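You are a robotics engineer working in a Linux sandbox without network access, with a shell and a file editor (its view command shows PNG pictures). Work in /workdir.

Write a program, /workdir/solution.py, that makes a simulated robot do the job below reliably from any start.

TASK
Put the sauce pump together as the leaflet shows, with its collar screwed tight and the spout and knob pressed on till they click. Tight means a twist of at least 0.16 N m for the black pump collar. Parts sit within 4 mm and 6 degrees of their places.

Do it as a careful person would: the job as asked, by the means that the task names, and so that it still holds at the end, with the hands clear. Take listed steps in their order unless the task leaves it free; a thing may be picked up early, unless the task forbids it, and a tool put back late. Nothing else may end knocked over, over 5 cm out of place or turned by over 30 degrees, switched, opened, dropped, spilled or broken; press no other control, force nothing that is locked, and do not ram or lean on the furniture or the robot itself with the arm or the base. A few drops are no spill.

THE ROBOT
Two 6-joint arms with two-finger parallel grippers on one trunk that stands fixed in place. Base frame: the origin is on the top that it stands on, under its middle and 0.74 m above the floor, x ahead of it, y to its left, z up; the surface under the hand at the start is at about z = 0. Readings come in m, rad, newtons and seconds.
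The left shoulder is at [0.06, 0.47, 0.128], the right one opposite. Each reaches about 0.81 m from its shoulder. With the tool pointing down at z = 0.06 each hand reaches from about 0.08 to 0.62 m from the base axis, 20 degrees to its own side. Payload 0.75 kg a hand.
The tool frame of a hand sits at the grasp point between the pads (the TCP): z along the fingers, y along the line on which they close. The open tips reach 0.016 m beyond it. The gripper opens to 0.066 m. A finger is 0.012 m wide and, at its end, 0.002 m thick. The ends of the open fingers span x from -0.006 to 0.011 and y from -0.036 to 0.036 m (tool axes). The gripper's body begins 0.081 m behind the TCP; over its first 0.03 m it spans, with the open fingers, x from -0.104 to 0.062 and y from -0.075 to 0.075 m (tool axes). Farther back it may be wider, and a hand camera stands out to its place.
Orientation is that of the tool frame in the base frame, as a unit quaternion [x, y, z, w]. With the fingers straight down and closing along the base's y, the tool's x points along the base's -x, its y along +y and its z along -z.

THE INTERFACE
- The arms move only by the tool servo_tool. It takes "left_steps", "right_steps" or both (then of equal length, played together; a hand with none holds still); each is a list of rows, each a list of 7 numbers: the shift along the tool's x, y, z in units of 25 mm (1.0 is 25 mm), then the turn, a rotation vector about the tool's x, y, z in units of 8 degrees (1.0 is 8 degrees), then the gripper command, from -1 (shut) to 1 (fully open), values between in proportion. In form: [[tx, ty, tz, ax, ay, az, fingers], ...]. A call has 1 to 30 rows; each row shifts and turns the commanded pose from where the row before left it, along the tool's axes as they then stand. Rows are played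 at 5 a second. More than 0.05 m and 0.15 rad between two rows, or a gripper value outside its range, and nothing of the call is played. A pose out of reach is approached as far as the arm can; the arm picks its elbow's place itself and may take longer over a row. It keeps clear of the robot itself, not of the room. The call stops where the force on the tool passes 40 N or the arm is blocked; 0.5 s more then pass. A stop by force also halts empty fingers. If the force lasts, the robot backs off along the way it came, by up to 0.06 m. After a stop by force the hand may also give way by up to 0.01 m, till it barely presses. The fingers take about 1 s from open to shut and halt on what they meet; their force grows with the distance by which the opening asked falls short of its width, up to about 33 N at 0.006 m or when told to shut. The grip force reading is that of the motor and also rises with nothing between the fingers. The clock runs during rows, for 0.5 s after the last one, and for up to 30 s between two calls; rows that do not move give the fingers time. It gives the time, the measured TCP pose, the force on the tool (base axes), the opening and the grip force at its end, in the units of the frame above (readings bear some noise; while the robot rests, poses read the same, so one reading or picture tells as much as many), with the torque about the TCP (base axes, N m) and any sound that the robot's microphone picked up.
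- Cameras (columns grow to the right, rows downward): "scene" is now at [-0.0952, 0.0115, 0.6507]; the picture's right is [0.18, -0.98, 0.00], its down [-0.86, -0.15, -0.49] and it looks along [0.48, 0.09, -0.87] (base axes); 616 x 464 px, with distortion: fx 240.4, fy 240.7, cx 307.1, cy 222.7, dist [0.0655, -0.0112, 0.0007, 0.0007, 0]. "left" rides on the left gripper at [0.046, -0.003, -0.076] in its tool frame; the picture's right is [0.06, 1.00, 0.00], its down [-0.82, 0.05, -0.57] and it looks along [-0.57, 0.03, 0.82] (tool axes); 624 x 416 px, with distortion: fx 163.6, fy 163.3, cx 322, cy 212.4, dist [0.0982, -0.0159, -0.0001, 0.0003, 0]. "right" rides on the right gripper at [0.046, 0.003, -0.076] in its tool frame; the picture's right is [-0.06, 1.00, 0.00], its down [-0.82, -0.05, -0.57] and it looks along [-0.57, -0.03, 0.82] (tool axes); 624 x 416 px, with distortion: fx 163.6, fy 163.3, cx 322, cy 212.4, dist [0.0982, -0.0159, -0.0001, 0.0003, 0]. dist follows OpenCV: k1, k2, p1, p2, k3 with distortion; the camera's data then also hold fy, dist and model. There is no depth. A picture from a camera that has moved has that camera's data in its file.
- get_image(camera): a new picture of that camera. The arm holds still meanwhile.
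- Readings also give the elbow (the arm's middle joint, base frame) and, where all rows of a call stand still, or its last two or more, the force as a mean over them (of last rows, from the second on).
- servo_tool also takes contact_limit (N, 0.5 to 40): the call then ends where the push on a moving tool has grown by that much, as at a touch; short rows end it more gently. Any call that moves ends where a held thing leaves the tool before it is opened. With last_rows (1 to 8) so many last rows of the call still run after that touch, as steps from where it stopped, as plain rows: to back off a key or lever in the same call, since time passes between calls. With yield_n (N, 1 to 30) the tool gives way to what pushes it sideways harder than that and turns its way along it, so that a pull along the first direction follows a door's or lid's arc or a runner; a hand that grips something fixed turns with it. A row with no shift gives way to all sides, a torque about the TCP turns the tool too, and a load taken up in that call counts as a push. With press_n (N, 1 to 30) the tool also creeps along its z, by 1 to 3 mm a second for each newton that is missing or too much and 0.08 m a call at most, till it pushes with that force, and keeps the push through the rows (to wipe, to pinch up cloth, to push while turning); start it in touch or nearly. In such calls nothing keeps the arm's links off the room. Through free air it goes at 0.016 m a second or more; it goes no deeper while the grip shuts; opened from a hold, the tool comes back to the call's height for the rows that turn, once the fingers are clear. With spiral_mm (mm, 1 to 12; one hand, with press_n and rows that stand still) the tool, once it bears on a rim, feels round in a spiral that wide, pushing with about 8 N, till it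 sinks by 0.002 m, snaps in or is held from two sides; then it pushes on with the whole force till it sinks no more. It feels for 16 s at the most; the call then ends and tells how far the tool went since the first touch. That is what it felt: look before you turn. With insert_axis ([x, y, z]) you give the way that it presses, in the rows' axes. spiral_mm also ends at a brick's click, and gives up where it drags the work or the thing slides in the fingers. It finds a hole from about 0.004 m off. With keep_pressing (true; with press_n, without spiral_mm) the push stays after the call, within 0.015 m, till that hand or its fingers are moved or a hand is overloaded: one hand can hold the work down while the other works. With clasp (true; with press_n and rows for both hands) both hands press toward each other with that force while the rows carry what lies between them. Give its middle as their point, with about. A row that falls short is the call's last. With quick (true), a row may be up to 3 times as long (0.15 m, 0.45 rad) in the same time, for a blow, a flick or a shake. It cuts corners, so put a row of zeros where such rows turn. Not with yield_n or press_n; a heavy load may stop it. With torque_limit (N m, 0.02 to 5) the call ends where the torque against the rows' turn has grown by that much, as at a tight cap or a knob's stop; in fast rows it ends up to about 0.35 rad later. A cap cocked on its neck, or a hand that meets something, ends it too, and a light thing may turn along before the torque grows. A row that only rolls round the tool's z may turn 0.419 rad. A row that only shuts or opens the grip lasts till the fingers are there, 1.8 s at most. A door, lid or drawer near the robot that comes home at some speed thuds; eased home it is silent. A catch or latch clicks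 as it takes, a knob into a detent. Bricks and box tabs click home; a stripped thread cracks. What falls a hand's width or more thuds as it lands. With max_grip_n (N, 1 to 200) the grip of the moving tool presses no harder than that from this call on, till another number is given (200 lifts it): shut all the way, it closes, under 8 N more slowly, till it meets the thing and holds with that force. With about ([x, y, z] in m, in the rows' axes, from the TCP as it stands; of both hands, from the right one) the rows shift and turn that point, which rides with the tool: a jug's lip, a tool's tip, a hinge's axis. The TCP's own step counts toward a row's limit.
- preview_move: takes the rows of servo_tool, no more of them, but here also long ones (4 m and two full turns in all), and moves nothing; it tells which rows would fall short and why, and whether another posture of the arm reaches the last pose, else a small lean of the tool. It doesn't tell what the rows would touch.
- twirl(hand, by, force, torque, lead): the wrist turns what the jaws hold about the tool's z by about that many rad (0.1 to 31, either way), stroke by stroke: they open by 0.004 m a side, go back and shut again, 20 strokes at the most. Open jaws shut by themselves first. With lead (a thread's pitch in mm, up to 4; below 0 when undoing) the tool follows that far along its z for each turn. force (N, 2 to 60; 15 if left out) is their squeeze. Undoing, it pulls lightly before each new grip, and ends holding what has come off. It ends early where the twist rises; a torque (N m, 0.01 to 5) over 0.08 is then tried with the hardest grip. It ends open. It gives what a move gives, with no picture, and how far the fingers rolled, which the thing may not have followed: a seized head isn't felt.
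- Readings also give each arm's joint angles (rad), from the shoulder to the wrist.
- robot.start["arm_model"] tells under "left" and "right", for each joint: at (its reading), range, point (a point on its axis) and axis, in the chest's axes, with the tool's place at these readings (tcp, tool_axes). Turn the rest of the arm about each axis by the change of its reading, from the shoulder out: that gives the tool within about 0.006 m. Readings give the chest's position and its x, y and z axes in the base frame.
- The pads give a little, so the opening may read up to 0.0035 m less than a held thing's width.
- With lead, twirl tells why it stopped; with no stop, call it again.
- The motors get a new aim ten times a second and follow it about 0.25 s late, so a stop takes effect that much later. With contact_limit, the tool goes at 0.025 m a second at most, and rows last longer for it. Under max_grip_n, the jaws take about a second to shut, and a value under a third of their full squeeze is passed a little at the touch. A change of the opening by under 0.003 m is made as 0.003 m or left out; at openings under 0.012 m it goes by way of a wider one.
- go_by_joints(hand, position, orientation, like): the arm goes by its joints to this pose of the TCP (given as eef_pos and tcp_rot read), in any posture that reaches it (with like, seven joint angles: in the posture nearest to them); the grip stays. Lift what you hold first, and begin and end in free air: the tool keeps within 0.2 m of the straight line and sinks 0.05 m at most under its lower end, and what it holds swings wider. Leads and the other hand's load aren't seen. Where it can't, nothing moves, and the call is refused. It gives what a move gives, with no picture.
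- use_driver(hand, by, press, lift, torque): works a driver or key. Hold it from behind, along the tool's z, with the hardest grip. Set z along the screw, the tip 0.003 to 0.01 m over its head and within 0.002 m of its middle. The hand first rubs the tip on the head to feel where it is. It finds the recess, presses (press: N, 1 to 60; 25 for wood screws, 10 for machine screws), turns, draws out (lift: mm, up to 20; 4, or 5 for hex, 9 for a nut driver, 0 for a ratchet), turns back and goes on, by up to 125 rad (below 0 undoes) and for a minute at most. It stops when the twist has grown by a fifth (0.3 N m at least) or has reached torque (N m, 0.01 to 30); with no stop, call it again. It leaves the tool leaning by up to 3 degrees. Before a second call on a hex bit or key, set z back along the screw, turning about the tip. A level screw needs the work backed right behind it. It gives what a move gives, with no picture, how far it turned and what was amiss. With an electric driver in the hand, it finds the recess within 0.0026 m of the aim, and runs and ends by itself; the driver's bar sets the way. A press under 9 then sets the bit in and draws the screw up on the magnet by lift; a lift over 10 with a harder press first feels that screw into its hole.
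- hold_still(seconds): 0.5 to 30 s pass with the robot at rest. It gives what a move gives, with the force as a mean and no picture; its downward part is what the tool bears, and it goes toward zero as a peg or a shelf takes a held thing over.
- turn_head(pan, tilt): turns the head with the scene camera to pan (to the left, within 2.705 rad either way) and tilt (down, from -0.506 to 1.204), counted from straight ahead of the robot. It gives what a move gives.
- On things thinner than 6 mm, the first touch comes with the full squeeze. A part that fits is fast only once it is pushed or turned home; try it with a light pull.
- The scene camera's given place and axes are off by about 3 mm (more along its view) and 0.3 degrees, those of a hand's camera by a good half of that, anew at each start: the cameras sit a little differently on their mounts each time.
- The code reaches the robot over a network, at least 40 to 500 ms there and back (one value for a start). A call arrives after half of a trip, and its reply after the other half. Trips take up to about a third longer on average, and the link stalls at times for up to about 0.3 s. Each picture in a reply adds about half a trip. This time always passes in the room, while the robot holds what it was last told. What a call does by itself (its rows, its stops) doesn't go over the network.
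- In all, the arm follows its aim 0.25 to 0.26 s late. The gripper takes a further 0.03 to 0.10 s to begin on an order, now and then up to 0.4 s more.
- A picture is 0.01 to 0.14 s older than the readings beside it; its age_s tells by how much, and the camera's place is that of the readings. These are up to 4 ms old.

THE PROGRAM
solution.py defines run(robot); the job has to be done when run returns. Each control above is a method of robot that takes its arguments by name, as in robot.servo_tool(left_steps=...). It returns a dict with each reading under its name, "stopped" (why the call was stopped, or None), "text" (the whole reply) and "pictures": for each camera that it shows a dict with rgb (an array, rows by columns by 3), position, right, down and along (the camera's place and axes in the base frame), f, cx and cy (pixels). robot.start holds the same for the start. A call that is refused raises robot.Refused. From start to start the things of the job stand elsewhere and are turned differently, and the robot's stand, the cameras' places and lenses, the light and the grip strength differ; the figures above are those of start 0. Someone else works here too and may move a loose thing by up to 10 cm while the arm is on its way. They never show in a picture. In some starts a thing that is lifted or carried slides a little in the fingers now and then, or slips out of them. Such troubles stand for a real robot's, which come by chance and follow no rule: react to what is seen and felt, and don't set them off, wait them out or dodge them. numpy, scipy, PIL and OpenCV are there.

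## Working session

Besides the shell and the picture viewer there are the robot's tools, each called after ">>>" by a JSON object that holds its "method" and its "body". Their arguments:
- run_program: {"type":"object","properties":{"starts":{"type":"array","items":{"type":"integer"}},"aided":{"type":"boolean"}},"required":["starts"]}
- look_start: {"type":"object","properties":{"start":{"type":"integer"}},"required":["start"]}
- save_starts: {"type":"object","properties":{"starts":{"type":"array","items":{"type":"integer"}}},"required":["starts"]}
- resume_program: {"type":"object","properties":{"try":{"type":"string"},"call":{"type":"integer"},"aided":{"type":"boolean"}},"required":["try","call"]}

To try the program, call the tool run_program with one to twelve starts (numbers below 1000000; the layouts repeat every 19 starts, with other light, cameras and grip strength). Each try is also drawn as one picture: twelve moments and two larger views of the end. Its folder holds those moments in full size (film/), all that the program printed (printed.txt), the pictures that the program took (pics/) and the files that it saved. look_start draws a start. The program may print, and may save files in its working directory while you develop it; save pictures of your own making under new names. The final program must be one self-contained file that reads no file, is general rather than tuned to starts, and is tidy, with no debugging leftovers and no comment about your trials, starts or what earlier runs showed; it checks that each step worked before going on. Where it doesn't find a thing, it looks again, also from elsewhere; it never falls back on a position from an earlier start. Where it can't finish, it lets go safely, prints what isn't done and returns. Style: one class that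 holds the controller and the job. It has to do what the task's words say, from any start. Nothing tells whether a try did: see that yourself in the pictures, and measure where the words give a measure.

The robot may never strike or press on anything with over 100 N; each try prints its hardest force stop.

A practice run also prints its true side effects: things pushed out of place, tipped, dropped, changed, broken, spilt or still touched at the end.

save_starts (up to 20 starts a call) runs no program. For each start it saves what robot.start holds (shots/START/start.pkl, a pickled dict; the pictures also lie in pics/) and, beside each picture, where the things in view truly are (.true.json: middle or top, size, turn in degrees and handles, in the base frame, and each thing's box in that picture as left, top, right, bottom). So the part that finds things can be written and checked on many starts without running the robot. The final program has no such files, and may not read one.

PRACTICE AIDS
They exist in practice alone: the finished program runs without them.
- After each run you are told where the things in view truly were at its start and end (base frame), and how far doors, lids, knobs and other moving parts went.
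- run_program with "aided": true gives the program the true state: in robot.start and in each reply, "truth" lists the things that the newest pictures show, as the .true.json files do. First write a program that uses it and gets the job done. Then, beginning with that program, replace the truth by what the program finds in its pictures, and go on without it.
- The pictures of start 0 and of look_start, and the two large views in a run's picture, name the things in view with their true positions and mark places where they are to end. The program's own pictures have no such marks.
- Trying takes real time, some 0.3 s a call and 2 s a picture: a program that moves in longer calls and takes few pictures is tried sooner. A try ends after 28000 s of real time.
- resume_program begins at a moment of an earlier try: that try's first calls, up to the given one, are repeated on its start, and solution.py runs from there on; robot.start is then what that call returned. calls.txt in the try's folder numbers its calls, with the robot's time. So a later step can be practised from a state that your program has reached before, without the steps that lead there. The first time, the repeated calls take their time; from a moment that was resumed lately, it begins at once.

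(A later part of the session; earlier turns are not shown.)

```bash
cd /workdir; cat src/a_base.py src/c_job.py src/f_motion.py
```

```text
"""Assemble the sauce pump: body into the well, then lid, plunger, collar, spout and knob.

The parts are found by fitting edge models to the pictures. One Kalman filter holds the places of
the parts and the errors of the arms and cameras, so that every picture also calibrates the arms.
Lengths are in metres, but the tables of shapes are in millimetres. Poses are 4 x 4 matrices.
"""
from functools import lru_cache
from itertools import product
from types import SimpleNamespace as Bag

import cv2
import numpy as np
from scipy.spatial.transform import Rotation

MM = 0.001
DEG = np.pi / 180
UP = np.array([0.0, 0.0, 1.0])

# ---------------------------------------------------------------------------------------- poses


def frame(place=(0, 0, 0), axes=None):
    pose = np.eye(4)
    pose[:3, 3] = place
    if axes is not None:
        pose[:3, :3] = axes
    return pose


def turn(axis, angle):
    """Rotation matrix about the x (0), y (1) or z (2) axis."""
    matrix = np.eye(3)
    a, b = (axis + 1) % 3, (axis + 2) % 3
    matrix[a, a] = matrix[b, b] = np.cos(angle)
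    matrix[b, a] = np.sin(angle)
    matrix[a, b] = -matrix[b, a]
    return matrix


def twist(six):
    return frame(six[:3], cv2.Rodrigues(np.array(six[3:], float))[0])


def untwist(pose):
    return np.r_[pose[:3, 3], Rotation.from_matrix(pose[:3, :3]).as_rotvec()]


def inverse(pose):
    return frame(-pose[:3, 3] @ pose[:3, :3], pose[:3, :3].T)


def mapped(pose, points):
    return points @ pose[:3, :3].T + pose[:3, 3]


def shifted(pose, by):
    return frame(pose[:3, 3] + by, pose[:3, :3])


def between(a, b, share):
    step = untwist(inverse(a) @ b)
    return a @ twist(step * share)


def adjoint(pose):
    """Maps a small motion in the pose's own axes to one about the base frame's origin."""
    axes = pose[:3, :3]
    return np.block([[axes, np.cross(pose[:3, 3], axes.T).T], [np.zeros((3, 3)), axes]])


def yaw_of(pose):
    return np.arctan2(pose[1, 0] - pose[0, 1], pose[0, 0] + pose[1, 1])


def lean_of(pose):
    return np.arccos(np.clip(pose[2, 2], -1, 1))


def pointing(heading, tilt):
    """Tool axes: fingers down but tilted toward the heading, the camera looking that way too."""
    return turn(2, heading) @ turn(1, np.pi - tilt)


def spread(shift, angle):
    """Standard deviations of a pose, from millimetres and degrees (one value or three of each)."""
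    return np.r_[np.broadcast_to(shift, 3) * MM, np.broadcast_to(angle, 3) * DEG]


# ----------------------------------------------------------------------------------------- arms

SIDE = {"left": 1, "right": -1}
OTHER = {"left": "right", "right": "left"}
SHOULDER = {hand: np.array([0.06, 0.47 * side, 0.128]) for hand, side in SIDE.items()}
UPPER_ARM, FOREARM, HAND = np.array([0.06, 0.0, 0.3]), 0.3, 0.2
LOWEST = np.array([-2.2, -1.6, 0.42, -2.6, 0.25, -2.98])
HIGHEST = np.array([2.2, 1.15, 2.95, 2.6, 2.12, 2.98])
FULL_OPENING = 0.066


def chain(hand, joints):
    """The tool's pose, a point on each joint's axis, and these axes."""
    side, shoulder = SIDE[hand], SHOULDER[hand]
    waist = turn(2, -side * joints[0])
    elbow = shoulder + waist @ turn(1, joints[1]) @ UPPER_ARM
    forearm = waist @ turn(1, joints[1] + joints[2] - np.pi / 2)
    wrist = elbow + FOREARM * forearm[:, 0]
    rolled = forearm @ turn(0, -side * joints[3])
    axes = rolled @ turn(1, joints[4] + np.pi / 2) @ turn(2, -side * joints[5])
    return (frame(wrist + HAND * axes[:, 2], axes),
            np.array([shoulder, shoulder, elbow, wrist, wrist, wrist]),
            np.array([-side * UP, waist[:, 1], waist[:, 1], -side * forearm[:, 0], rolled[:, 1],
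                      -side * axes[:, 2]]))


def solve(hand, pose, slack=0.0):
    """Joint angles for a tool pose (elbow up, wrist bent down), or None where it is out of range."""
    side, upper = SIDE[hand], np.linalg.norm(UPPER_ARM)
    wrist = pose[:3, 3] - HAND * pose[:3, 2] - SHOULDER[hand]
    span = np.linalg.norm(wrist)
    if not 0.05 < span < upper + FOREARM:
        return None
    heading, crank = np.arctan2(wrist[1], wrist[0]), np.arctan2(UPPER_ARM[0], UPPER_ARM[2])
    shoulder = (np.arccos(wrist[2] / span) - crank
                - np.arccos((upper ** 2 + span ** 2 - FOREARM ** 2) / (2 * upper * span)))
    elbow = crank + np.arccos((span ** 2 - upper ** 2 - FOREARM ** 2) / (2 * upper * FOREARM))
    rest = ((turn(2, heading) @ turn(1, shoulder + elbow - np.pi / 2)).T
            @ pose[:3, :3] @ turn(1, -np.pi / 2))
    joints = np.array([-side * heading, shoulder, elbow, -side * np.arctan2(rest[1, 0], -rest[2, 0]),
                       np.arccos(np.clip(rest[0, 0], -1, 1)), -side * np.arctan2(rest[0, 1], rest[0, 2])])
    give = slack * np.array([1, 1, 3, 3, 2, 1])
    return joints if np.all(joints > LOWEST - give) and np.all(joints < HIGHEST + give) else None


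def weight_torques(hand, joints, load):
    """The torque that gravity puts on each joint, with a load (kg) in the fingers."""
    tool, points, axes = chain(hand, joints)
    shoulder, elbow, wrist = points[1:4]
    masses = np.array([0.8, 0.32, 0.41, 0.12, 0.6 + load])
    centres = np.array([shoulder + 0.7 * (elbow - shoulder), elbow + 0.35 * (wrist - elbow),
                        elbow + 0.8 * (wrist - elbow), wrist + 0.05 * tool[:3, 2],
                        wrist + (0.069 + 0.22 * load) / masses[4] * tool[:3, 2]])
    arms = centres[None] - points[:, None]
    moments = arms[..., 0] * axes[:, 1:2] - arms[..., 1] * axes[:, :1]
    return 9.81 * (moments * np.triu(np.ones((6, 5)), -1)) @ masses


def servo_offset(hand, joints, load, ways):
    """How far each motor's aim must lie from its joint, against sag and friction, moving these ways."""
    torques = weight_torques(hand, joints, load)
    sag = torques * [0, 0.0028, 0.0023, 0.011, 0.006, 0]
    friction = np.abs(torques) * [0, 0.0014, 0.001, 0, 0, 0] + [0.0007, 0.004, 0.004, 0.0028, 0.0038, 0.0018]
    return ways * friction - sag


# ------------------------------------------------------------------------------------------ job

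PAD, FINGERTIP = np.array([2, 0, 10]) * MM, np.array([6, 0, 16.5]) * MM
FINGER_ROOM = 0.021


def hold(width, x, z, lean=0, room=21):
    """A round stretch of a part that the pads can take, with the fingers opened by room beyond its width."""
    return Bag(width=width * MM, opening=(width + room) * MM, place=np.array([x, 0, z]) * MM, axes=turn(1, lean * DEG))


def part(mass, holds, tilt, base, seat, gates, lift=30, veer=np.zeros_like):
    """A part, in millimetres and degrees, but kilograms for its mass.

    It is best taken at the first of its holds, with the tool at this tilt; the others serve where it lies awkwardly.
    veer gives the cost of the tool's heading. It is clear of its first place when raised by lift. It belongs at seat
    in the frame of base, and gates are the heights above the seat at which it enters or passes over something.
    """
    return Bag(mass=mass, holds=holds, tilt=tilt * DEG, veer=veer, lift=lift * MM,
               base=base, seat=frame(np.array(seat) * MM), gates=np.array(gates) * MM)


def crosswise(heading):
    """Taken crosswise, a long part does not swing, and the camera sees past it."""
    return np.cos(heading) ** 2 + 0.5 * min(np.cos(heading), 0) ** 2


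def lengthwise(heading):
    """The fingers must shut beside the spout's tube, or they turn it."""
    return 3 * min(np.tan(heading) ** 4, 1)


PARTS = {
    "body": part(0.1, [hold(29.6, BARREL_X, 95), hold(29.6, BARREL_X, 55, room=14), hold(14.2, RISER_X, 75, room=14)],
                 15, "well", (0, 0, 12), (85, 16), veer=crosswise),
    "lid": part(0.1, [hold(43, BARREL_X, 19.5)], 15, "body", (0, 0, 76), (39, 30, 7), veer=crosswise),
    "plunger": part(0.03, [hold(11, 0, 122), hold(11, 0, 105, room=11), hold(11, 0, 88, room=11),
                           hold(22.4, 0, 69, room=11)],
                    25, "body", (BARREL_X, 0, 14), (100,), lift=45),
    "collar": part(0.02, [hold(40, 0, 12), hold(40, 0, 8)], 20, "body", (BARREL_X, 0, 108), (50, 33, 6)),
    "spout": part(0.03, [hold(18, 0, 15), hold(18, 0, 6), *(hold(9.6, x, 22.4, 90, 11) for x in (24, 38, 52))],
                  20, "body", (RISER_X, 0, 102), (11,), veer=lengthwise),
    "knob": part(0.02, [hold(39, 0, 21), hold(39, 0, 18.5)], 25, "plunger", (0, 0, 133), (11,)),
}
# The parts that snap on, and how high their tops are.
SNAPPING = {"spout": 0.030, "knob": 0.028}
STEPS = ("survey", "body", "lid", "plunger", "collar", "tightening", "spout", "knob")
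THINGS = ("well", "holder", "leaflet", *PARTS)
SOUGHT = ("well", "holder", "knob", "collar", "lid", "body", "leaflet", "plunger", "spout")
# Things that look much the same from both ends.
TWO_FACED = ("holder", "lid", "body")
STOWED = {"plunger": frame((-0.030, 0, 0.006)), "spout": frame((0.020, 0, 0.034), turn(1, -DEG))}
EYES = {camera: camera + " eye" for camera in (*SIDE, "scene")}
PAST_EYES = [f"past eye {count}" for count in range(6)]

# What is unknown of an arm: its stand, its joints' offsets, their flex under load, and the rest (wobble).
ARM_ERRORS = np.r_[spread(3.5, 0.4), np.array([1.2, 1.2, 1.5, 2.8, 2.8, 2.5]) * DEG,
                   0, 0.005, 0.01, 0.03, 0.03, 0, spread(0.5, 0.15)]
SLIDE = spread((3, 0.5, 4), (3, 8, 6))
SWINGS = np.array([0, 17, -17, 34, -34, 51, -51]) * DEG
NUDGE = spread((8, 8, 0), (0, 0, 6))
PLAY = {"well": spread((0.7, 0.7, 0), (0, 0, 0.4)), "body": spread((0.7, 0.7, 0.2), 0.4)}
SETTLE, TUMBLE = spread((8, 8, 1.5), (2.5, 2.5, 8)), spread(8, 12)
MISFIT, TIPPING = spread((2, 2, 4), (3, 3, 9)), spread(3, (8, 8, 2))
STANDOFF, HOVER = 0.055, 0.02
HEADINGS, TILTS = np.arange(0, 360, 15) * DEG, np.arange(-180, 180, 7.5) * DEG
AWKWARD = 1.0
THREAD_LENGTH, THREAD_LEAD, STROKE_STEP = 0.008, 0.0025 / (2 * np.pi), 3 * DEG
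TIGHT = 0.4
WORKTOP = (0.15, 0.0, 0.56)
# Where a hand looks round from (x, y to its own side, z, heading and tilt in degrees).
LOOKOUTS = [(0.2, 0.25, 0.3, -20, 0), (0.28, 0.16, 0.29, -100, 15), (0.3, 0.1, 0.28, -50, -5)]
GAZES = [(0.0, 1.02), (0.0, 0.75), (1.2, 1.1), (-1.2, 1.1), (2.6, 1.1), (-2.6, 1.1)]
# How well a thing must match a picture: not to be missed, to be learnt from, to be found, to be likely,
# and to be sought no more.
AMISS, SURE, FOUND, LIKELY, CERTAIN = 0.44, 0.5, 0.54, 0.66, 0.7
ATTEMPTS = 10


    # ----------------------------------------------------------------------------------- motion

    def play(self, hand, aims):
        """Sends the motors' aim through these poses, five a second."""
        poses = [self.aims[hand]]
        for aim in aims:
            step = (untwist(inverse(poses[-1]) @ aim) / spread(48, 8.4)).reshape(2, 3)
            count = int(np.linalg.norm(step, axis=1).max()) + 1
            poses += [between(poses[-1], aim, (row + 1) / count) for row in range(count)]
        rows = [[*(untwist(inverse(a) @ b) / spread(25, 8)).tolist(), float(2 * self.grips[hand] / FULL_OPENING - 1)]
                for a, b in zip(poses, poses[1:])]
        for first in range(0, len(rows), 30):
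            reply = self.robot.servo_tool(**{hand + "_steps": rows[first:first + 30]})
            self.aims[hand] = poses[min(first + 30, len(rows))]
            self.note(reply)
            if reply["stopped"] or "out of reach" in reply["text"]:
                self.lose_aim(hand)
            if reply["stopped"]:
                break
        return reply

    def aim_for(self, hand, joints, force=None):
        """The aim that holds the joints at these angles against sag and friction, pressing down with a force (N).
        The friction turns round wherever a joint's way does."""
        wish = joints + self.trims[hand]
        if force is None:
            self.ways[hand] = np.clip(self.ways[hand] + (wish - self.wishes[hand]) / 0.0015, -1, 1)
        self.wishes[hand] = wish
        return chain(hand, wish + servo_offset(hand, joints, self.load(hand) - (force or 0) / 9.81, self.ways[hand]))[0]

    def lose_aim(self, hand):
        """After the robot has moved the aim by itself, it is known only roughly."""
        self.astray.add(hand)
        self.ways[hand][:] = self.trims[hand][:] = 0
        self.wishes[hand] = self.joints[hand]
        self.aims[hand] = self.aim_for(hand, self.joints[hand])

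    def regain_aim(self, hand):
        """Sets the aim outright, where the tool hangs in free air."""
        self.lose_aim(hand)
        aim = self.aims[hand]
        self.note(self.robot.go_by_joints(hand=hand, position=aim[:3, 3].tolist(),
                                          orientation=Rotation.from_matrix(aim[:3, :3]).as_quat().tolist(),
                                          like=np.insert(self.joints[hand], 2, 0).tolist()))
        self.astray.discard(hand)

    def glide(self, hand, path, speed, free=True):
        """Moves through joint angles, aiming ahead by the sag and friction. In free air, the miss trims the aim."""
        path = np.array(path)
        tools = [chain(hand, joints)[0] for joints in path]
        steps = np.array([untwist(inverse(a) @ b) for a, b in zip(tools, tools[1:])])
        turning = min(0.45, 4.5 * speed)
        times = np.r_[0, np.cumsum(np.max([np.linalg.norm(steps[:, :3], axis=1) / speed,
                                           np.linalg.norm(steps[:, 3:], axis=1) / turning,
                                           np.abs(np.diff(path, axis=0)).max(1) / 0.6], axis=0))]
        shares = np.linspace(0, 1, int(5 * times[-1]) + 3)
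        shares = (shares - np.sin(2 * np.pi * shares) / (4 * np.pi)) * times[-1]
        path = np.array([np.interp(shares, times, column) for column in path.T]).T
        aims = [self.aim_for(hand, joints) for joints in path[1:]]
        reply = self.play(hand, aims + aims[-1:])
        if free and (reply["stopped"] or np.linalg.norm((tools[-1] - self.read_pose(hand))[:3, 3]) > 0.018):
            self.lose_aim(hand)
            raise Trouble(f"the {hand} arm was held up on its way")
        if free:
            self.trims[hand] += np.clip(path[-1] - self.joints[hand], -0.02, 0.02)
        return reply

    def straight(self, hand, start, end):
        """Joint angles along a straight move of the tool, or None where it leaves the arm's reach."""
        step = untwist(inverse(start) @ end)
        count = int(max(np.linalg.norm(step[:3]) / 0.01, np.linalg.norm(step[3:]) / 0.08)) + 2
        path = [self.joints_for(hand, start @ twist(step * share), 0.04) for share in np.linspace(0, 1, count)]
        if any(joints is None for joints in path) or np.abs(np.diff(path, axis=0)).max() > 0.5:
            return None
        return path

    def slide(self, hand, tool, speed=0.04, start=None):
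        """Moves the tool straight to a pose; through free air, unless it goes on from an earlier goal (start)."""
        path = self.straight(hand, self.pose(hand) if start is None else start, tool)
        if path is None:
            raise Trouble(f"a pose is out of the {hand} arm's reach")
        return self.glide(hand, path, speed, start is None)

    def steer(self, hand, tool):
        """Trims the aim by a share of what the tool lies off this pose."""
        joints = self.joints_for(hand, tool, 0.1)
        if joints is not None:
            self.trims[hand] += 0.45 * np.clip(joints - self.joints[hand], -0.01, 0.01)

    def stir(self, hand, tool, part, radius, wiggle):
        """Moves a part that bears on a rim round in a level spiral, turning it to and fro, till it drops in."""
        top = self.pose(hand)[2, 3]
        for half in range(6):
            angles = (half + np.linspace(0, 1, 13)) * np.pi
            moves = [frame(radius * angle / (6 * np.pi) * turn(2, angle)[:, 0], turn(2, wiggle * np.sin(2.5 * angle)))
                     for angle in angles]
            tools = [frame(part[:3, 3]) @ move @ frame(-part[:3, 3]) @ tool for move in moves]
            self.trace(hand, tools, 0.007)
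            if top - self.pose(hand)[2, 3] > 0.0018:
                break
        self.trace(hand, [tools[-1], tool], 0.007)

    def trace(self, hand, tools, speed, free=False):
        """Moves through poses that lie close together."""
        path = [self.joints_for(hand, tool, 0.06) for tool in tools]
        if any(joints is None for joints in path):
            raise Trouble(f"a pose is out of the {hand} arm's reach")
        return self.glide(hand, path, speed, free)

    def bear(self, hand, force, tool=None):
        """Presses straight down with this force (N), at a pose or where the tool stands."""
        aim = self.aim_for(hand, self.joints[hand] if tool is None else self.joints_for(hand, tool, 0.1), force)
        return self.play(hand, [between(self.aims[hand], aim, share) for share in (0.25, 0.5, 0.75, 1, 1, 1)])

    def twist_on(self, hand):
        """The twist (N m) against a clockwise turn about the vertical, from the wrist's last motor."""
        axis = self.read_pose(hand)[:3, 2]
        return np.dot(self.readings[hand + "_torque"], axis) / axis[2]

    def room(self, hand, path, opening=None, carried=None, but=()):
        """The least gap between an arm, with what it carries (name, pose in the tool), and the rest, along a path."""
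        rows = []
        for joints in path:
            balls = self.balls(hand, joints, opening)
            if carried:
                skin = mapped(self.true_tool(hand, joints)[0] @ carried[1], SHAPES[carried[0]].skin)
                balls = np.vstack([balls, np.c_[skin, np.zeros(len(skin))]])
            rows.append(balls)
        balls = np.vstack(rows)
        gaps = self.gap(balls[:, :3], (*but, carried and carried[0]))
        if None not in but:
            gaps = np.minimum(gaps, balls[:, 2])
        return (gaps - balls[:, 3]).reshape(len(rows), -1).min(1)

    def travel(self, hand, tool):
        """Goes to a pose by a way that keeps clear of everything."""
        if hand in self.astray:
            self.regain_aim(hand)
        name, start, goal = self.held(hand), self.joints[hand], self.joints_for(hand, tool, 0.04)
        if goal is None:
            raise Trouble(f"a pose is out of the {hand} arm's reach")
        carried = name and (name, self.pose(name, hand))
        opening = max(self.grips[hand], self.readings[hand + "_gripper_width"])
        ends = self.room(hand, [start, goal], opening, carried)

        def raised(pose, by, back):
            return self.straight(hand, pose, shifted(pose, by * UP - back * pose[:3, 2])) if by + back else []

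        def ways():
            lifts = [(0, 0), (0.04, 0), (0, 0.04), (0.09, 0), (0.05, 0.05), (0.16, 0), (0.1, 0.08)]
            outs, ins = ([(sum(lift), path) for lift in lifts for path in [raised(pose, *lift)] if path is not None]
                         for pose in (self.pose(hand), tool))
            pairs = sorted(((a + b, out, into[::-1]) for a, out in outs for b, into in ins), key=lambda pair: pair[0])
            for _, out, into in pairs:
                yield [start, *out, *into, goal]
            for _ in range(150):
                _, out, into = pairs[self.random.integers(len(pairs))]
                via = (start + goal) / 2 + self.random.normal([0, -0.25, 0, 0, -0.1, 0], [0.4, 0.3, 0.3, 0.3, 0.3, 0.6])
                yield [start, *out, np.clip(via, LOWEST, HIGHEST), *into, goal]

        best = (np.inf, None)
        for count, way in enumerate(ways()):
            path = [start] + [joints for a, b in zip(way, way[1:])
                              for joints in np.linspace(a, b, int(np.abs(b - a).max() / 0.05) + 2)[1:]]
            tools = np.array([self.true_tool(hand, joints)[0] for joints in path])
            wanted = np.min([gap - 0.001 + 0.15 * np.linalg.norm((tools - end)[:, :3, 3], axis=1)
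                             for gap, end in zip(ends, tools[[0, -1]])], axis=0).clip(None, 0.03)
            shortfall = ((wanted - self.room(hand, path, opening, carried)) / (wanted.clip(0) + 0.004)).max()
            if name:
                # A part that is carried aslant may swing in the fingers.
                leans = [lean_of(tool @ carried[1]) for tool in tools]
                shortfall = max(shortfall, min(0.8, (max(leans) - max(leans[0], leans[-1]) - 10 * DEG) / (25 * DEG)))
            best = min(best, (shortfall, path), key=lambda pair: pair[0])
            if best[0] < min(0.05 + 0.01 * count, 0.5):
                break
        if best[0] > 0.85:
            raise Trouble(f"no clear way was found for the {hand} arm")
        self.glide(hand, best[1], 0.1 if name else 0.14)

    def squeeze(self, hand, opening):
        """Sets the fingers, and gives the opening that they come to."""
        self.grips[hand] = opening
        self.play(hand, [self.aims[hand]] * 7)
        return self.readings[hand + "_gripper_width"]

    def park(self, hand):
        """Takes a hand out of the way of the other, and out of the scene camera's view."""
        rest = frame((0.26, 0.5 * SIDE[hand], 0.33), pointing(0, 0))
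        if np.linalg.norm(self.pose(hand)[:3, 3] - rest[:3, 3]) > 0.05:
            self.travel(hand, rest)
```

```bash
cd /workdir; cat src/h_steps.py
```

```text
    # ---------------------------------------------------------------------------------- seeking

    def missing(self):
        return [name for name in SOUGHT if self.merits[name] < CERTAIN and name not in self.traces]

    def seek(self, view):
        for name in self.missing():
            self.find(view, name)

    def survey(self):
        """Finds everything, and lets both hands look round so that their errors become known."""
        for hand in SIDE:
            self.park(hand)
        for pan, tilt in GAZES:
            if self.missing():
                self.note(self.robot.turn_head(pan=pan, tilt=tilt))
                self.seek(self.look("scene"))
        self.note(self.robot.turn_head(pan=GAZES[0][0], tilt=GAZES[0][1]))
        for hand, side in SIDE.items():
            for x, y, z, heading, tilt in LOOKOUTS:
                self.travel(hand, frame((x, side * y, z), pointing(side * heading * DEG, tilt * DEG)))
                view = self.look(hand)
                self.seek(view)
                for name in TWO_FACED:
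                    if name in self.known():
                        self.turn_round(view, name)
            self.park(hand)
        return True

    def hunt(self, name):
        """Seeks a lost thing, however it may lie, till pictures from several sides agree on it."""
        trace, views, leads, near = self.traces.setdefault(name, frame((0.3, 0, 0))), [], [], WORKTOP
        for hand in SIDE:
            self.park(hand)
        view = self.news(self.look("scene"), name)
        for eye in PAST_EYES:
            if views:
                hopes = [lead.middle for lead in leads if lead.merit > (SURE if lead.shown < 3 else LIKELY)]
                chances = [np.r_[self.random.normal(trace[:2, 3], 0.03 * len(views)), 0.02] for _ in range(10)]
                place, hand, tool = self.vantage(hopes + chances, views)
                self.grips[hand] = FULL_OPENING
                self.park(OTHER[hand])
                self.travel(hand, tool)
                view, near = self.news(self.look(hand), name), (*place[:2], 0.2)
            # The picture keeps the place that its camera had.
            self.put(eye, view.eye, np.eye(4), spread(0, 0))
            self.attach(eye, None)
            view.eye = eye
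            views.append(view)
            leads = self.ranked(views, name, leads + self.leads(views, name, near))
            best, second = (leads + 2 * [Bag(merit=0, shown=0)])[:2]
            if best.shown > 2 and best.merit > max(LIKELY, second.merit + 0.04):
                break
        if best.shown < 2 or best.merit < FOUND:
            raise Trouble(f"the {name} was not found")
        self.restore(best.outcome)
        self.merits[name] = best.merit

    def muster(self, *needed):
        """Makes sure that the places of these things are known, and that what is still loose on the pump has stayed."""
        view = self.look("scene")
        for name in ("lid", "plunger"):
            if name in self.done and "tightening" not in self.done and view.verdicts.get(name, 1) < LIKELY:
                self.lose(name)
                raise Trouble(f"the {name} has left its place")
        self.review(view)
        for name in needed:
            if name not in self.known():
                self.hunt(self.root(name))
            if name in PARTS and self.parents[name] is None:
                self.ground(name)

    def review(self, view, but=()):
        """Follows the things on the table that a picture shows to have been moved."""
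        for name in self.known():
            if self.parents[name] is None and name not in but and self.support(name, view) < AMISS:
                self.doubt(name)
                self.find(view, name)

    def sight(self, hand, *names, least=AMISS):
        """Looks at these things and at what carries them. The head checks what the hand's camera cannot confirm."""
        watched = list(dict.fromkeys(thing for name in names for thing in (self.root(name), name)))
        view = self.look(hand, *watched)
        self.review(view, watched)
        supports = [self.support(name, view) for name in watched]
        if np.isnan(supports[0]) or np.any(np.less(supports, least)):
            other = self.look("scene", *watched)
            supports = [self.support(name, view, other) for name in watched]
        for name, support in zip(watched, supports):
            if (support < (least if name == names[-1] else AMISS)
                    and (self.parents[name] is None or self.family(name) == [name])):
                if self.parents[name] in SIDE:
                    self.cov = self.loosened(name)
                else:
                    self.lose(name)
                raise Trouble(f"the {name} is not where it was expected")
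        return view

    def check_lid(self, view):
        """Has the lid fitted anew if a close picture shows that it has been tipped."""
        kept, freed = (self.fitted(view, self.known(), cov) for cov in (self.cov, self.loosened("lid", TIPPING)))
        if freed.score > kept.score + 8 and lean_of(self.located("lid", self.state + freed.step)[0]) > 5 * DEG:
            self.accept(freed)
            self.done.discard("lid")

    # ------------------------------------------------------------------------------------ steps

    def approach(self, hand, name, grasp, least=AMISS):
        """Brings the open fingers round a part, looking on the way. The first look must bear it out this well."""
        self.holds[hand] = hold_of(name, grasp)
        self.grips[hand] = self.holds[hand].opening

        def tool(back):
            return self.pose(name) @ grasp @ frame(-back * UP)

        self.park(OTHER[hand])
        self.travel(hand, tool(STANDOFF))
        self.sight(hand, name, least=least)
        self.slide(hand, tool(0.028))
        self.sight(hand, name)
        self.slide(hand, tool(0.006))
        for _ in range(3):
            self.slide(hand, tool(0))
            self.sight(hand, name)
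            if np.linalg.norm((tool(0) - self.pose(hand))[:3, 3]) < 0.002:
                break

    def close_on(self, hand, name):
        if not -0.006 < self.squeeze(hand, 0) - self.holds[hand].width < 0.003:
            self.lose(name)
            raise Trouble(f"the fingers missed the {name}")

    def let_go(self, hand):
        self.bear(hand, 0)
        self.squeeze(hand, min(self.readings[hand + "_gripper_width"] + FINGER_ROOM, FULL_OPENING))
        self.slide(hand, self.pose(hand) @ frame(-STANDOFF * UP), start=self.pose(hand))

    def raise_hand(self, hand, by):
        """Lifts the tool straight up, as far as the arm can."""
        start = self.pose(hand)
        for share in (1, 0.75, 0.5, 0.25):
            path = self.straight(hand, start, shifted(start, share * by * UP))
            if path:
                self.glide(hand, path, 0.04, False)
                break

    def pick(self, name, way):
        """Grips a part and lifts it. If it slides far in the fingers, it is put back."""
        hand, parent = way.hand, self.parents[name]
        self.approach(hand, name, way.grasp, max(AMISS, LIKELY - 0.03 * (self.attempts[self.step] - 1)))
        self.close_on(hand, name)
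        before, pads = self.pose(name), mapped(self.pose(hand, name), PAD)
        self.attach(name, hand)
        self.cov = self.loosened(name, spread((1, 2, 0.7), (1.5, 1.5, 2)))
        if name not in self.clicked:
            if parent == PARTS[name].base:
                # What sits askew on the pump is set straight before it is drawn off.
                place = np.r_[(self.pose(parent) @ PARTS[name].seat)[:2, 3], before[2, 3] + 0.008]
                straight = frame(place, turn(2, yaw_of(before)))
                self.slide(hand, straight @ self.pose(hand, name), 0.02, self.pose(hand))
            self.raise_hand(hand, way.lift)
        self.look(hand, name)
        if np.linalg.norm(mapped(self.pose(hand, name), PAD) - pads) > 0.011:
            self.slide(hand, shifted(self.pose(hand), (before - self.pose(name))[2, 3] * UP), 0.02, self.pose(hand))
            self.put(name, parent, inverse(self.pose(parent)) @ before, SETTLE / 2)
            self.let_go(hand)
            raise Trouble(f"the {name} has slid too far in the fingers")

    def seat_of(self, name, goal, level=0.0):
        """A part's pose at this height over its goal. The lid's lip has to meet the well, however the body stands."""
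        lip = name == "lid" and goal.base and level < 0.013
        base = self.pose("well") @ self.anchors["body"] if lip else self.pose(goal.base)
        return shifted(base @ goal.anchor, level * UP)

    def sits(self, name, goal, leeway=0.003):
        """Whether a part is in its place, as far as is known. On the table, it is enough that it is down."""
        seat, model = self.seat_of(name, goal), SHAPES[name]
        if goal.base is None:
            return (self.pose(name) - seat)[2, 3] < 0.012
        off = inverse(seat) @ self.pose(name)
        misses = [abs(yaw_of(off)) * model.radius * bool(model.period) / 1.5]
        if name not in self.clicked:
            misses += [np.linalg.norm(off[:2, 3]) / 2, off[2, 3] / np.clip(goal.gates[-1] / 0.006, 1, 2),
                       lean_of(off) * model.radius]
        return max(misses) < leeway

    def seated(self, name):
        return self.parents[name] == PARTS[name].base and any(self.sits(name, seat, 0.004) for seat in self.seats(name))

    def lower(self, name, goal):
        """Carries a held part over its place and lowers it till it is in, with a look before each gate.
        Where it catches, it is stirred, or lifted and aimed anew."""
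        hand, gates, planned = goal.hand, list(goal.gates), self.pose(name, goal.hand)

        def check():
            self.sight(hand, goal.base or name, name)
            if np.linalg.norm(untwist(inverse(planned) @ self.pose(name, hand)) / spread(8, 8)) > 1:
                raise Trouble(f"the {name} has slid in the fingers")

        def tool(level):
            return self.seat_of(name, goal, level) @ self.pose(hand, name)

        def height():
            return (self.pose(name) - self.seat_of(name, goal))[2, 3]

        level, catches = gates[0] + 0.015, 0
        self.park(OTHER[hand])
        self.travel(hand, tool(gates[0] + HOVER))
        check()
        # The hand's camera tells little of a slide along its own line of sight.
        self.look("scene", name)
        self.slide(hand, tool(level))
        aim = tool(level)
        while name not in self.clicked:
            if gates and level < gates[0] + 0.008:
                del gates[0]
                check()
                for _ in range(4):
                    if np.linalg.norm((self.pose(name) - self.seat_of(name, goal, level))[:2, 3]) > 0.0006:
                        self.trace(hand, [aim, aim := tool(level)], 0.02)
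                        self.steer(hand, tool(level))
            before, level = height(), level - 0.004
            self.trace(hand, [aim, aim := tool(level)], 0.02)
            sunk = before - height()
            self.steer(hand, tool(level if sunk > 0.003 else height()))
            push = self.readings[hand + "_contact_force"][2]
            if goal.base is None and (height() < 0.002 or push > 12 and self.sits(name, goal)):
                break
            # The arm itself may stick for a step, so a stall counts after two, unless at the seat or with a push.
            borne = height() < 0.003 or push > 6
            if height() > -0.006 and height() - level < (0.011 if sunk > 0.0015 else 0.003 if borne else 0.007):
                continue
            self.look(hand, name)
            if (height() > -0.006 or goal.base is None) and self.sits(name, goal):
                break
            catches += 1
            if catches > 6 or height() < -0.006:
                raise Trouble(f"the {name} does not go into its place")
            if catches % 2 and height() > 0.002:
                self.trace(hand, [aim, aim := shifted(aim, ((self.pose(hand) - aim)[2, 3] - 0.003) * UP)], 0.02)
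                self.stir(hand, aim, self.pose(name), 0.003 + 0.0004 * catches, 1.5 * DEG * bool(SHAPES[name].period))
                level = height() - 0.001
            else:
                level = height() + 0.011
                gates.insert(0, level - 0.011)
                self.trace(hand, [aim, aim := tool(level)], 0.02)
            self.jostle()

    def jostle(self):
        """Allows for the little that work on the pump moves the well, and the body in it."""
        for name, play in PLAY.items():
            if name in self.family("well"):
                self.cov = self.loosened(name, play)

    def press(self, name):
        """Presses on a part with shut fingers (a grip would slip), harder and harder, till it clicks."""
        hand, touch = self.touch(name)

        def tool(above):
            return shifted(self.pose(name) @ touch, above * UP)

        self.park(OTHER[hand])
        self.grips[hand] = 0
        self.travel(hand, tool(HOVER))
        self.sight(hand, name)
        for above in (0.01, 0.006, 0.003):
            self.slide(hand, tool(above), 0.02)
        aim = tool(0)
        for force in range(6, 59, 4):
            self.bear(hand, force, aim)
            off = (tool(0) - self.pose(hand))[:3, 3]
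            if name in self.clicked or self.readings[hand + "_contact_force"][2] > 32 or off[2] > 0.005:
                break
            aim = shifted(aim, off * [0.7, 0.7, 0])
        self.bear(hand, 0)
        self.raise_hand(hand, 0.03)
        self.jostle()
        self.squeeze(hand, FULL_OPENING)
        self.sight(hand, name)

    def deliver(self, name, goals):
        """Takes a held part to the best of the goals, and lets go of it there."""
        goal = self.chosen(name, goals)
        hand, top = goal.hand, self.seat_of(name, goal, goal.gates[0] + HOVER)[2, 3]
        try:
            if name in self.clicked:
                # It is on already, and is only turned.
                true = self.pose(name) @ frame(axes=turn(2, -yaw_of(self.pose(name, goal.base))))
                self.slide(hand, true @ self.pose(hand, name), 0.02, self.pose(hand))
            else:
                self.lower(name, goal)
        except Trouble:
            if self.held(hand) and name not in self.clicked:
                self.raise_hand(hand, max(0, top - self.pose(name)[2, 3]))
            raise
        self.put(name, goal.base, goal.anchor, spread(0.7, (0.7, 0.7, 1.5)) if goal.base else SETTLE / 2)
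        self.jostle()
        self.let_go(hand)
        view = self.sight(hand, name)
        if name == "plunger" and goal.base:
            self.check_lid(view)

    def empty_hands(self, but=None):
        for name in filter(None, map(self.held, SIDE)):
            if name != but:
                self.deliver(name, self.seats(name) if name in self.clicked else self.stopovers(name))

    def set_down(self, hand):
        """The last resort: lowers a held part till it bears on something, and lets go of it."""
        if self.held(hand):
            aim = self.pose(hand)
            while (self.pose(hand) - aim)[2, 3] < 0.008:
                self.trace(hand, [aim, aim := shifted(aim, -0.005 * UP)], 0.03)
            self.attach(self.held(hand), None)
            self.let_go(hand)

    def fit(self, name):
        """Takes a part to its seat, or to a stopover on the way, and tells whether it is home."""
        self.empty_hands(name)
        self.muster("well", name)
        if not self.seated(name):
            goals = self.seats(name) if name in self.clicked else self.goals(name)
            if self.parents[name] not in SIDE:
                self.pick(name, self.chosen(name, goals))
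            self.deliver(name, goals)
        if name in SNAPPING and name not in self.clicked and self.seated(name):
            self.press(name)
        return self.seated(name) and (name in self.clicked or name not in SNAPPING)

    def screw(self):
        """Turns the collar down its thread, stroke by stroke, and tells whether it is tight and home."""
        self.muster("well")
        hand, grasps = self.stroke()
        self.approach(hand, "collar", grasps[0])
        turned, bottom = 0.0, PARTS["collar"].seat[2, 3] - THREAD_LENGTH
        while turned < 1.5 * THREAD_LENGTH / THREAD_LEAD:
            self.close_on(hand, "collar")
            tools = [shifted(self.pose("collar") @ grasp, -THREAD_LEAD * STROKE_STEP * count * UP)
                     for count, grasp in enumerate(grasps)]
            count, tight = 0, False
            while count < len(tools) - 1 and not tight:
                # The steps are short once the twist begins to rise.
                steps = 1 if self.twist_on(hand) > 0.17 else 5
                self.trace(hand, tools[count:count + steps + 1], 0.1)
                count, tight = min(count + steps, len(tools) - 1), self.twist_on(hand) > TIGHT
            turned += count * STROKE_STEP
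            sunk = min(THREAD_LEAD * count * STROKE_STEP, self.anchors["collar"][2, 3] - bottom)
            self.anchors["collar"] = shifted(self.anchors["collar"], -sunk * UP)
            self.cov = self.loosened("collar", spread((0.1, 0.1, 0.5), 0.1))
            self.jostle()
            if tight:
                break
            self.squeeze(hand, self.holds[hand].opening)
            self.trace(hand, [self.pose("collar") @ grasp for grasp in grasps[::-1]], 0.2, True)
            self.sight(hand, "collar")
            self.slide(hand, self.pose("collar") @ grasps[0])
        self.let_go(hand)
        self.sight(hand, "collar")
        return tight and self.pose("collar", "body")[2, 3] < bottom + 0.0035

    def back_off(self):
        """After a setback, empty hands open and rise out of the work."""
        for hand in SIDE:
            if not self.held(hand):
                if not self.grips[hand]:
                    self.let_go(hand)
                if self.pose(hand)[2, 3] < 0.22:
                    self.raise_hand(hand, 0.06)

    def attempt(self, step, *arguments):
        """Runs a step; after a setback the hands back off."""
        try:
            return step(*arguments)
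        except (Trouble, self.robot.Refused, np.linalg.LinAlgError) as trouble:
            print("Setback:", trouble)
            if step != self.back_off:
                self.attempt(self.back_off)
            return False

    def assemble(self):
        while (left := [step for step in STEPS if step not in self.done]) and self.attempts[left[0]] < ATTEMPTS:
            step = self.step = left[0]
            self.attempts[step] += 1
            if self.attempt(*{"survey": [self.survey], "tightening": [self.screw]}.get(step, [self.fit, step])):
                self.done.add(step)
        self.attempt(self.empty_hands)
        for hand in SIDE:
            self.attempt(self.set_down, hand)
            self.attempt(self.park, hand)
        print("Not done: " + ", ".join(left) if left else "The pump is assembled.")


def run(robot):
    PumpFitter(robot).assemble()
```

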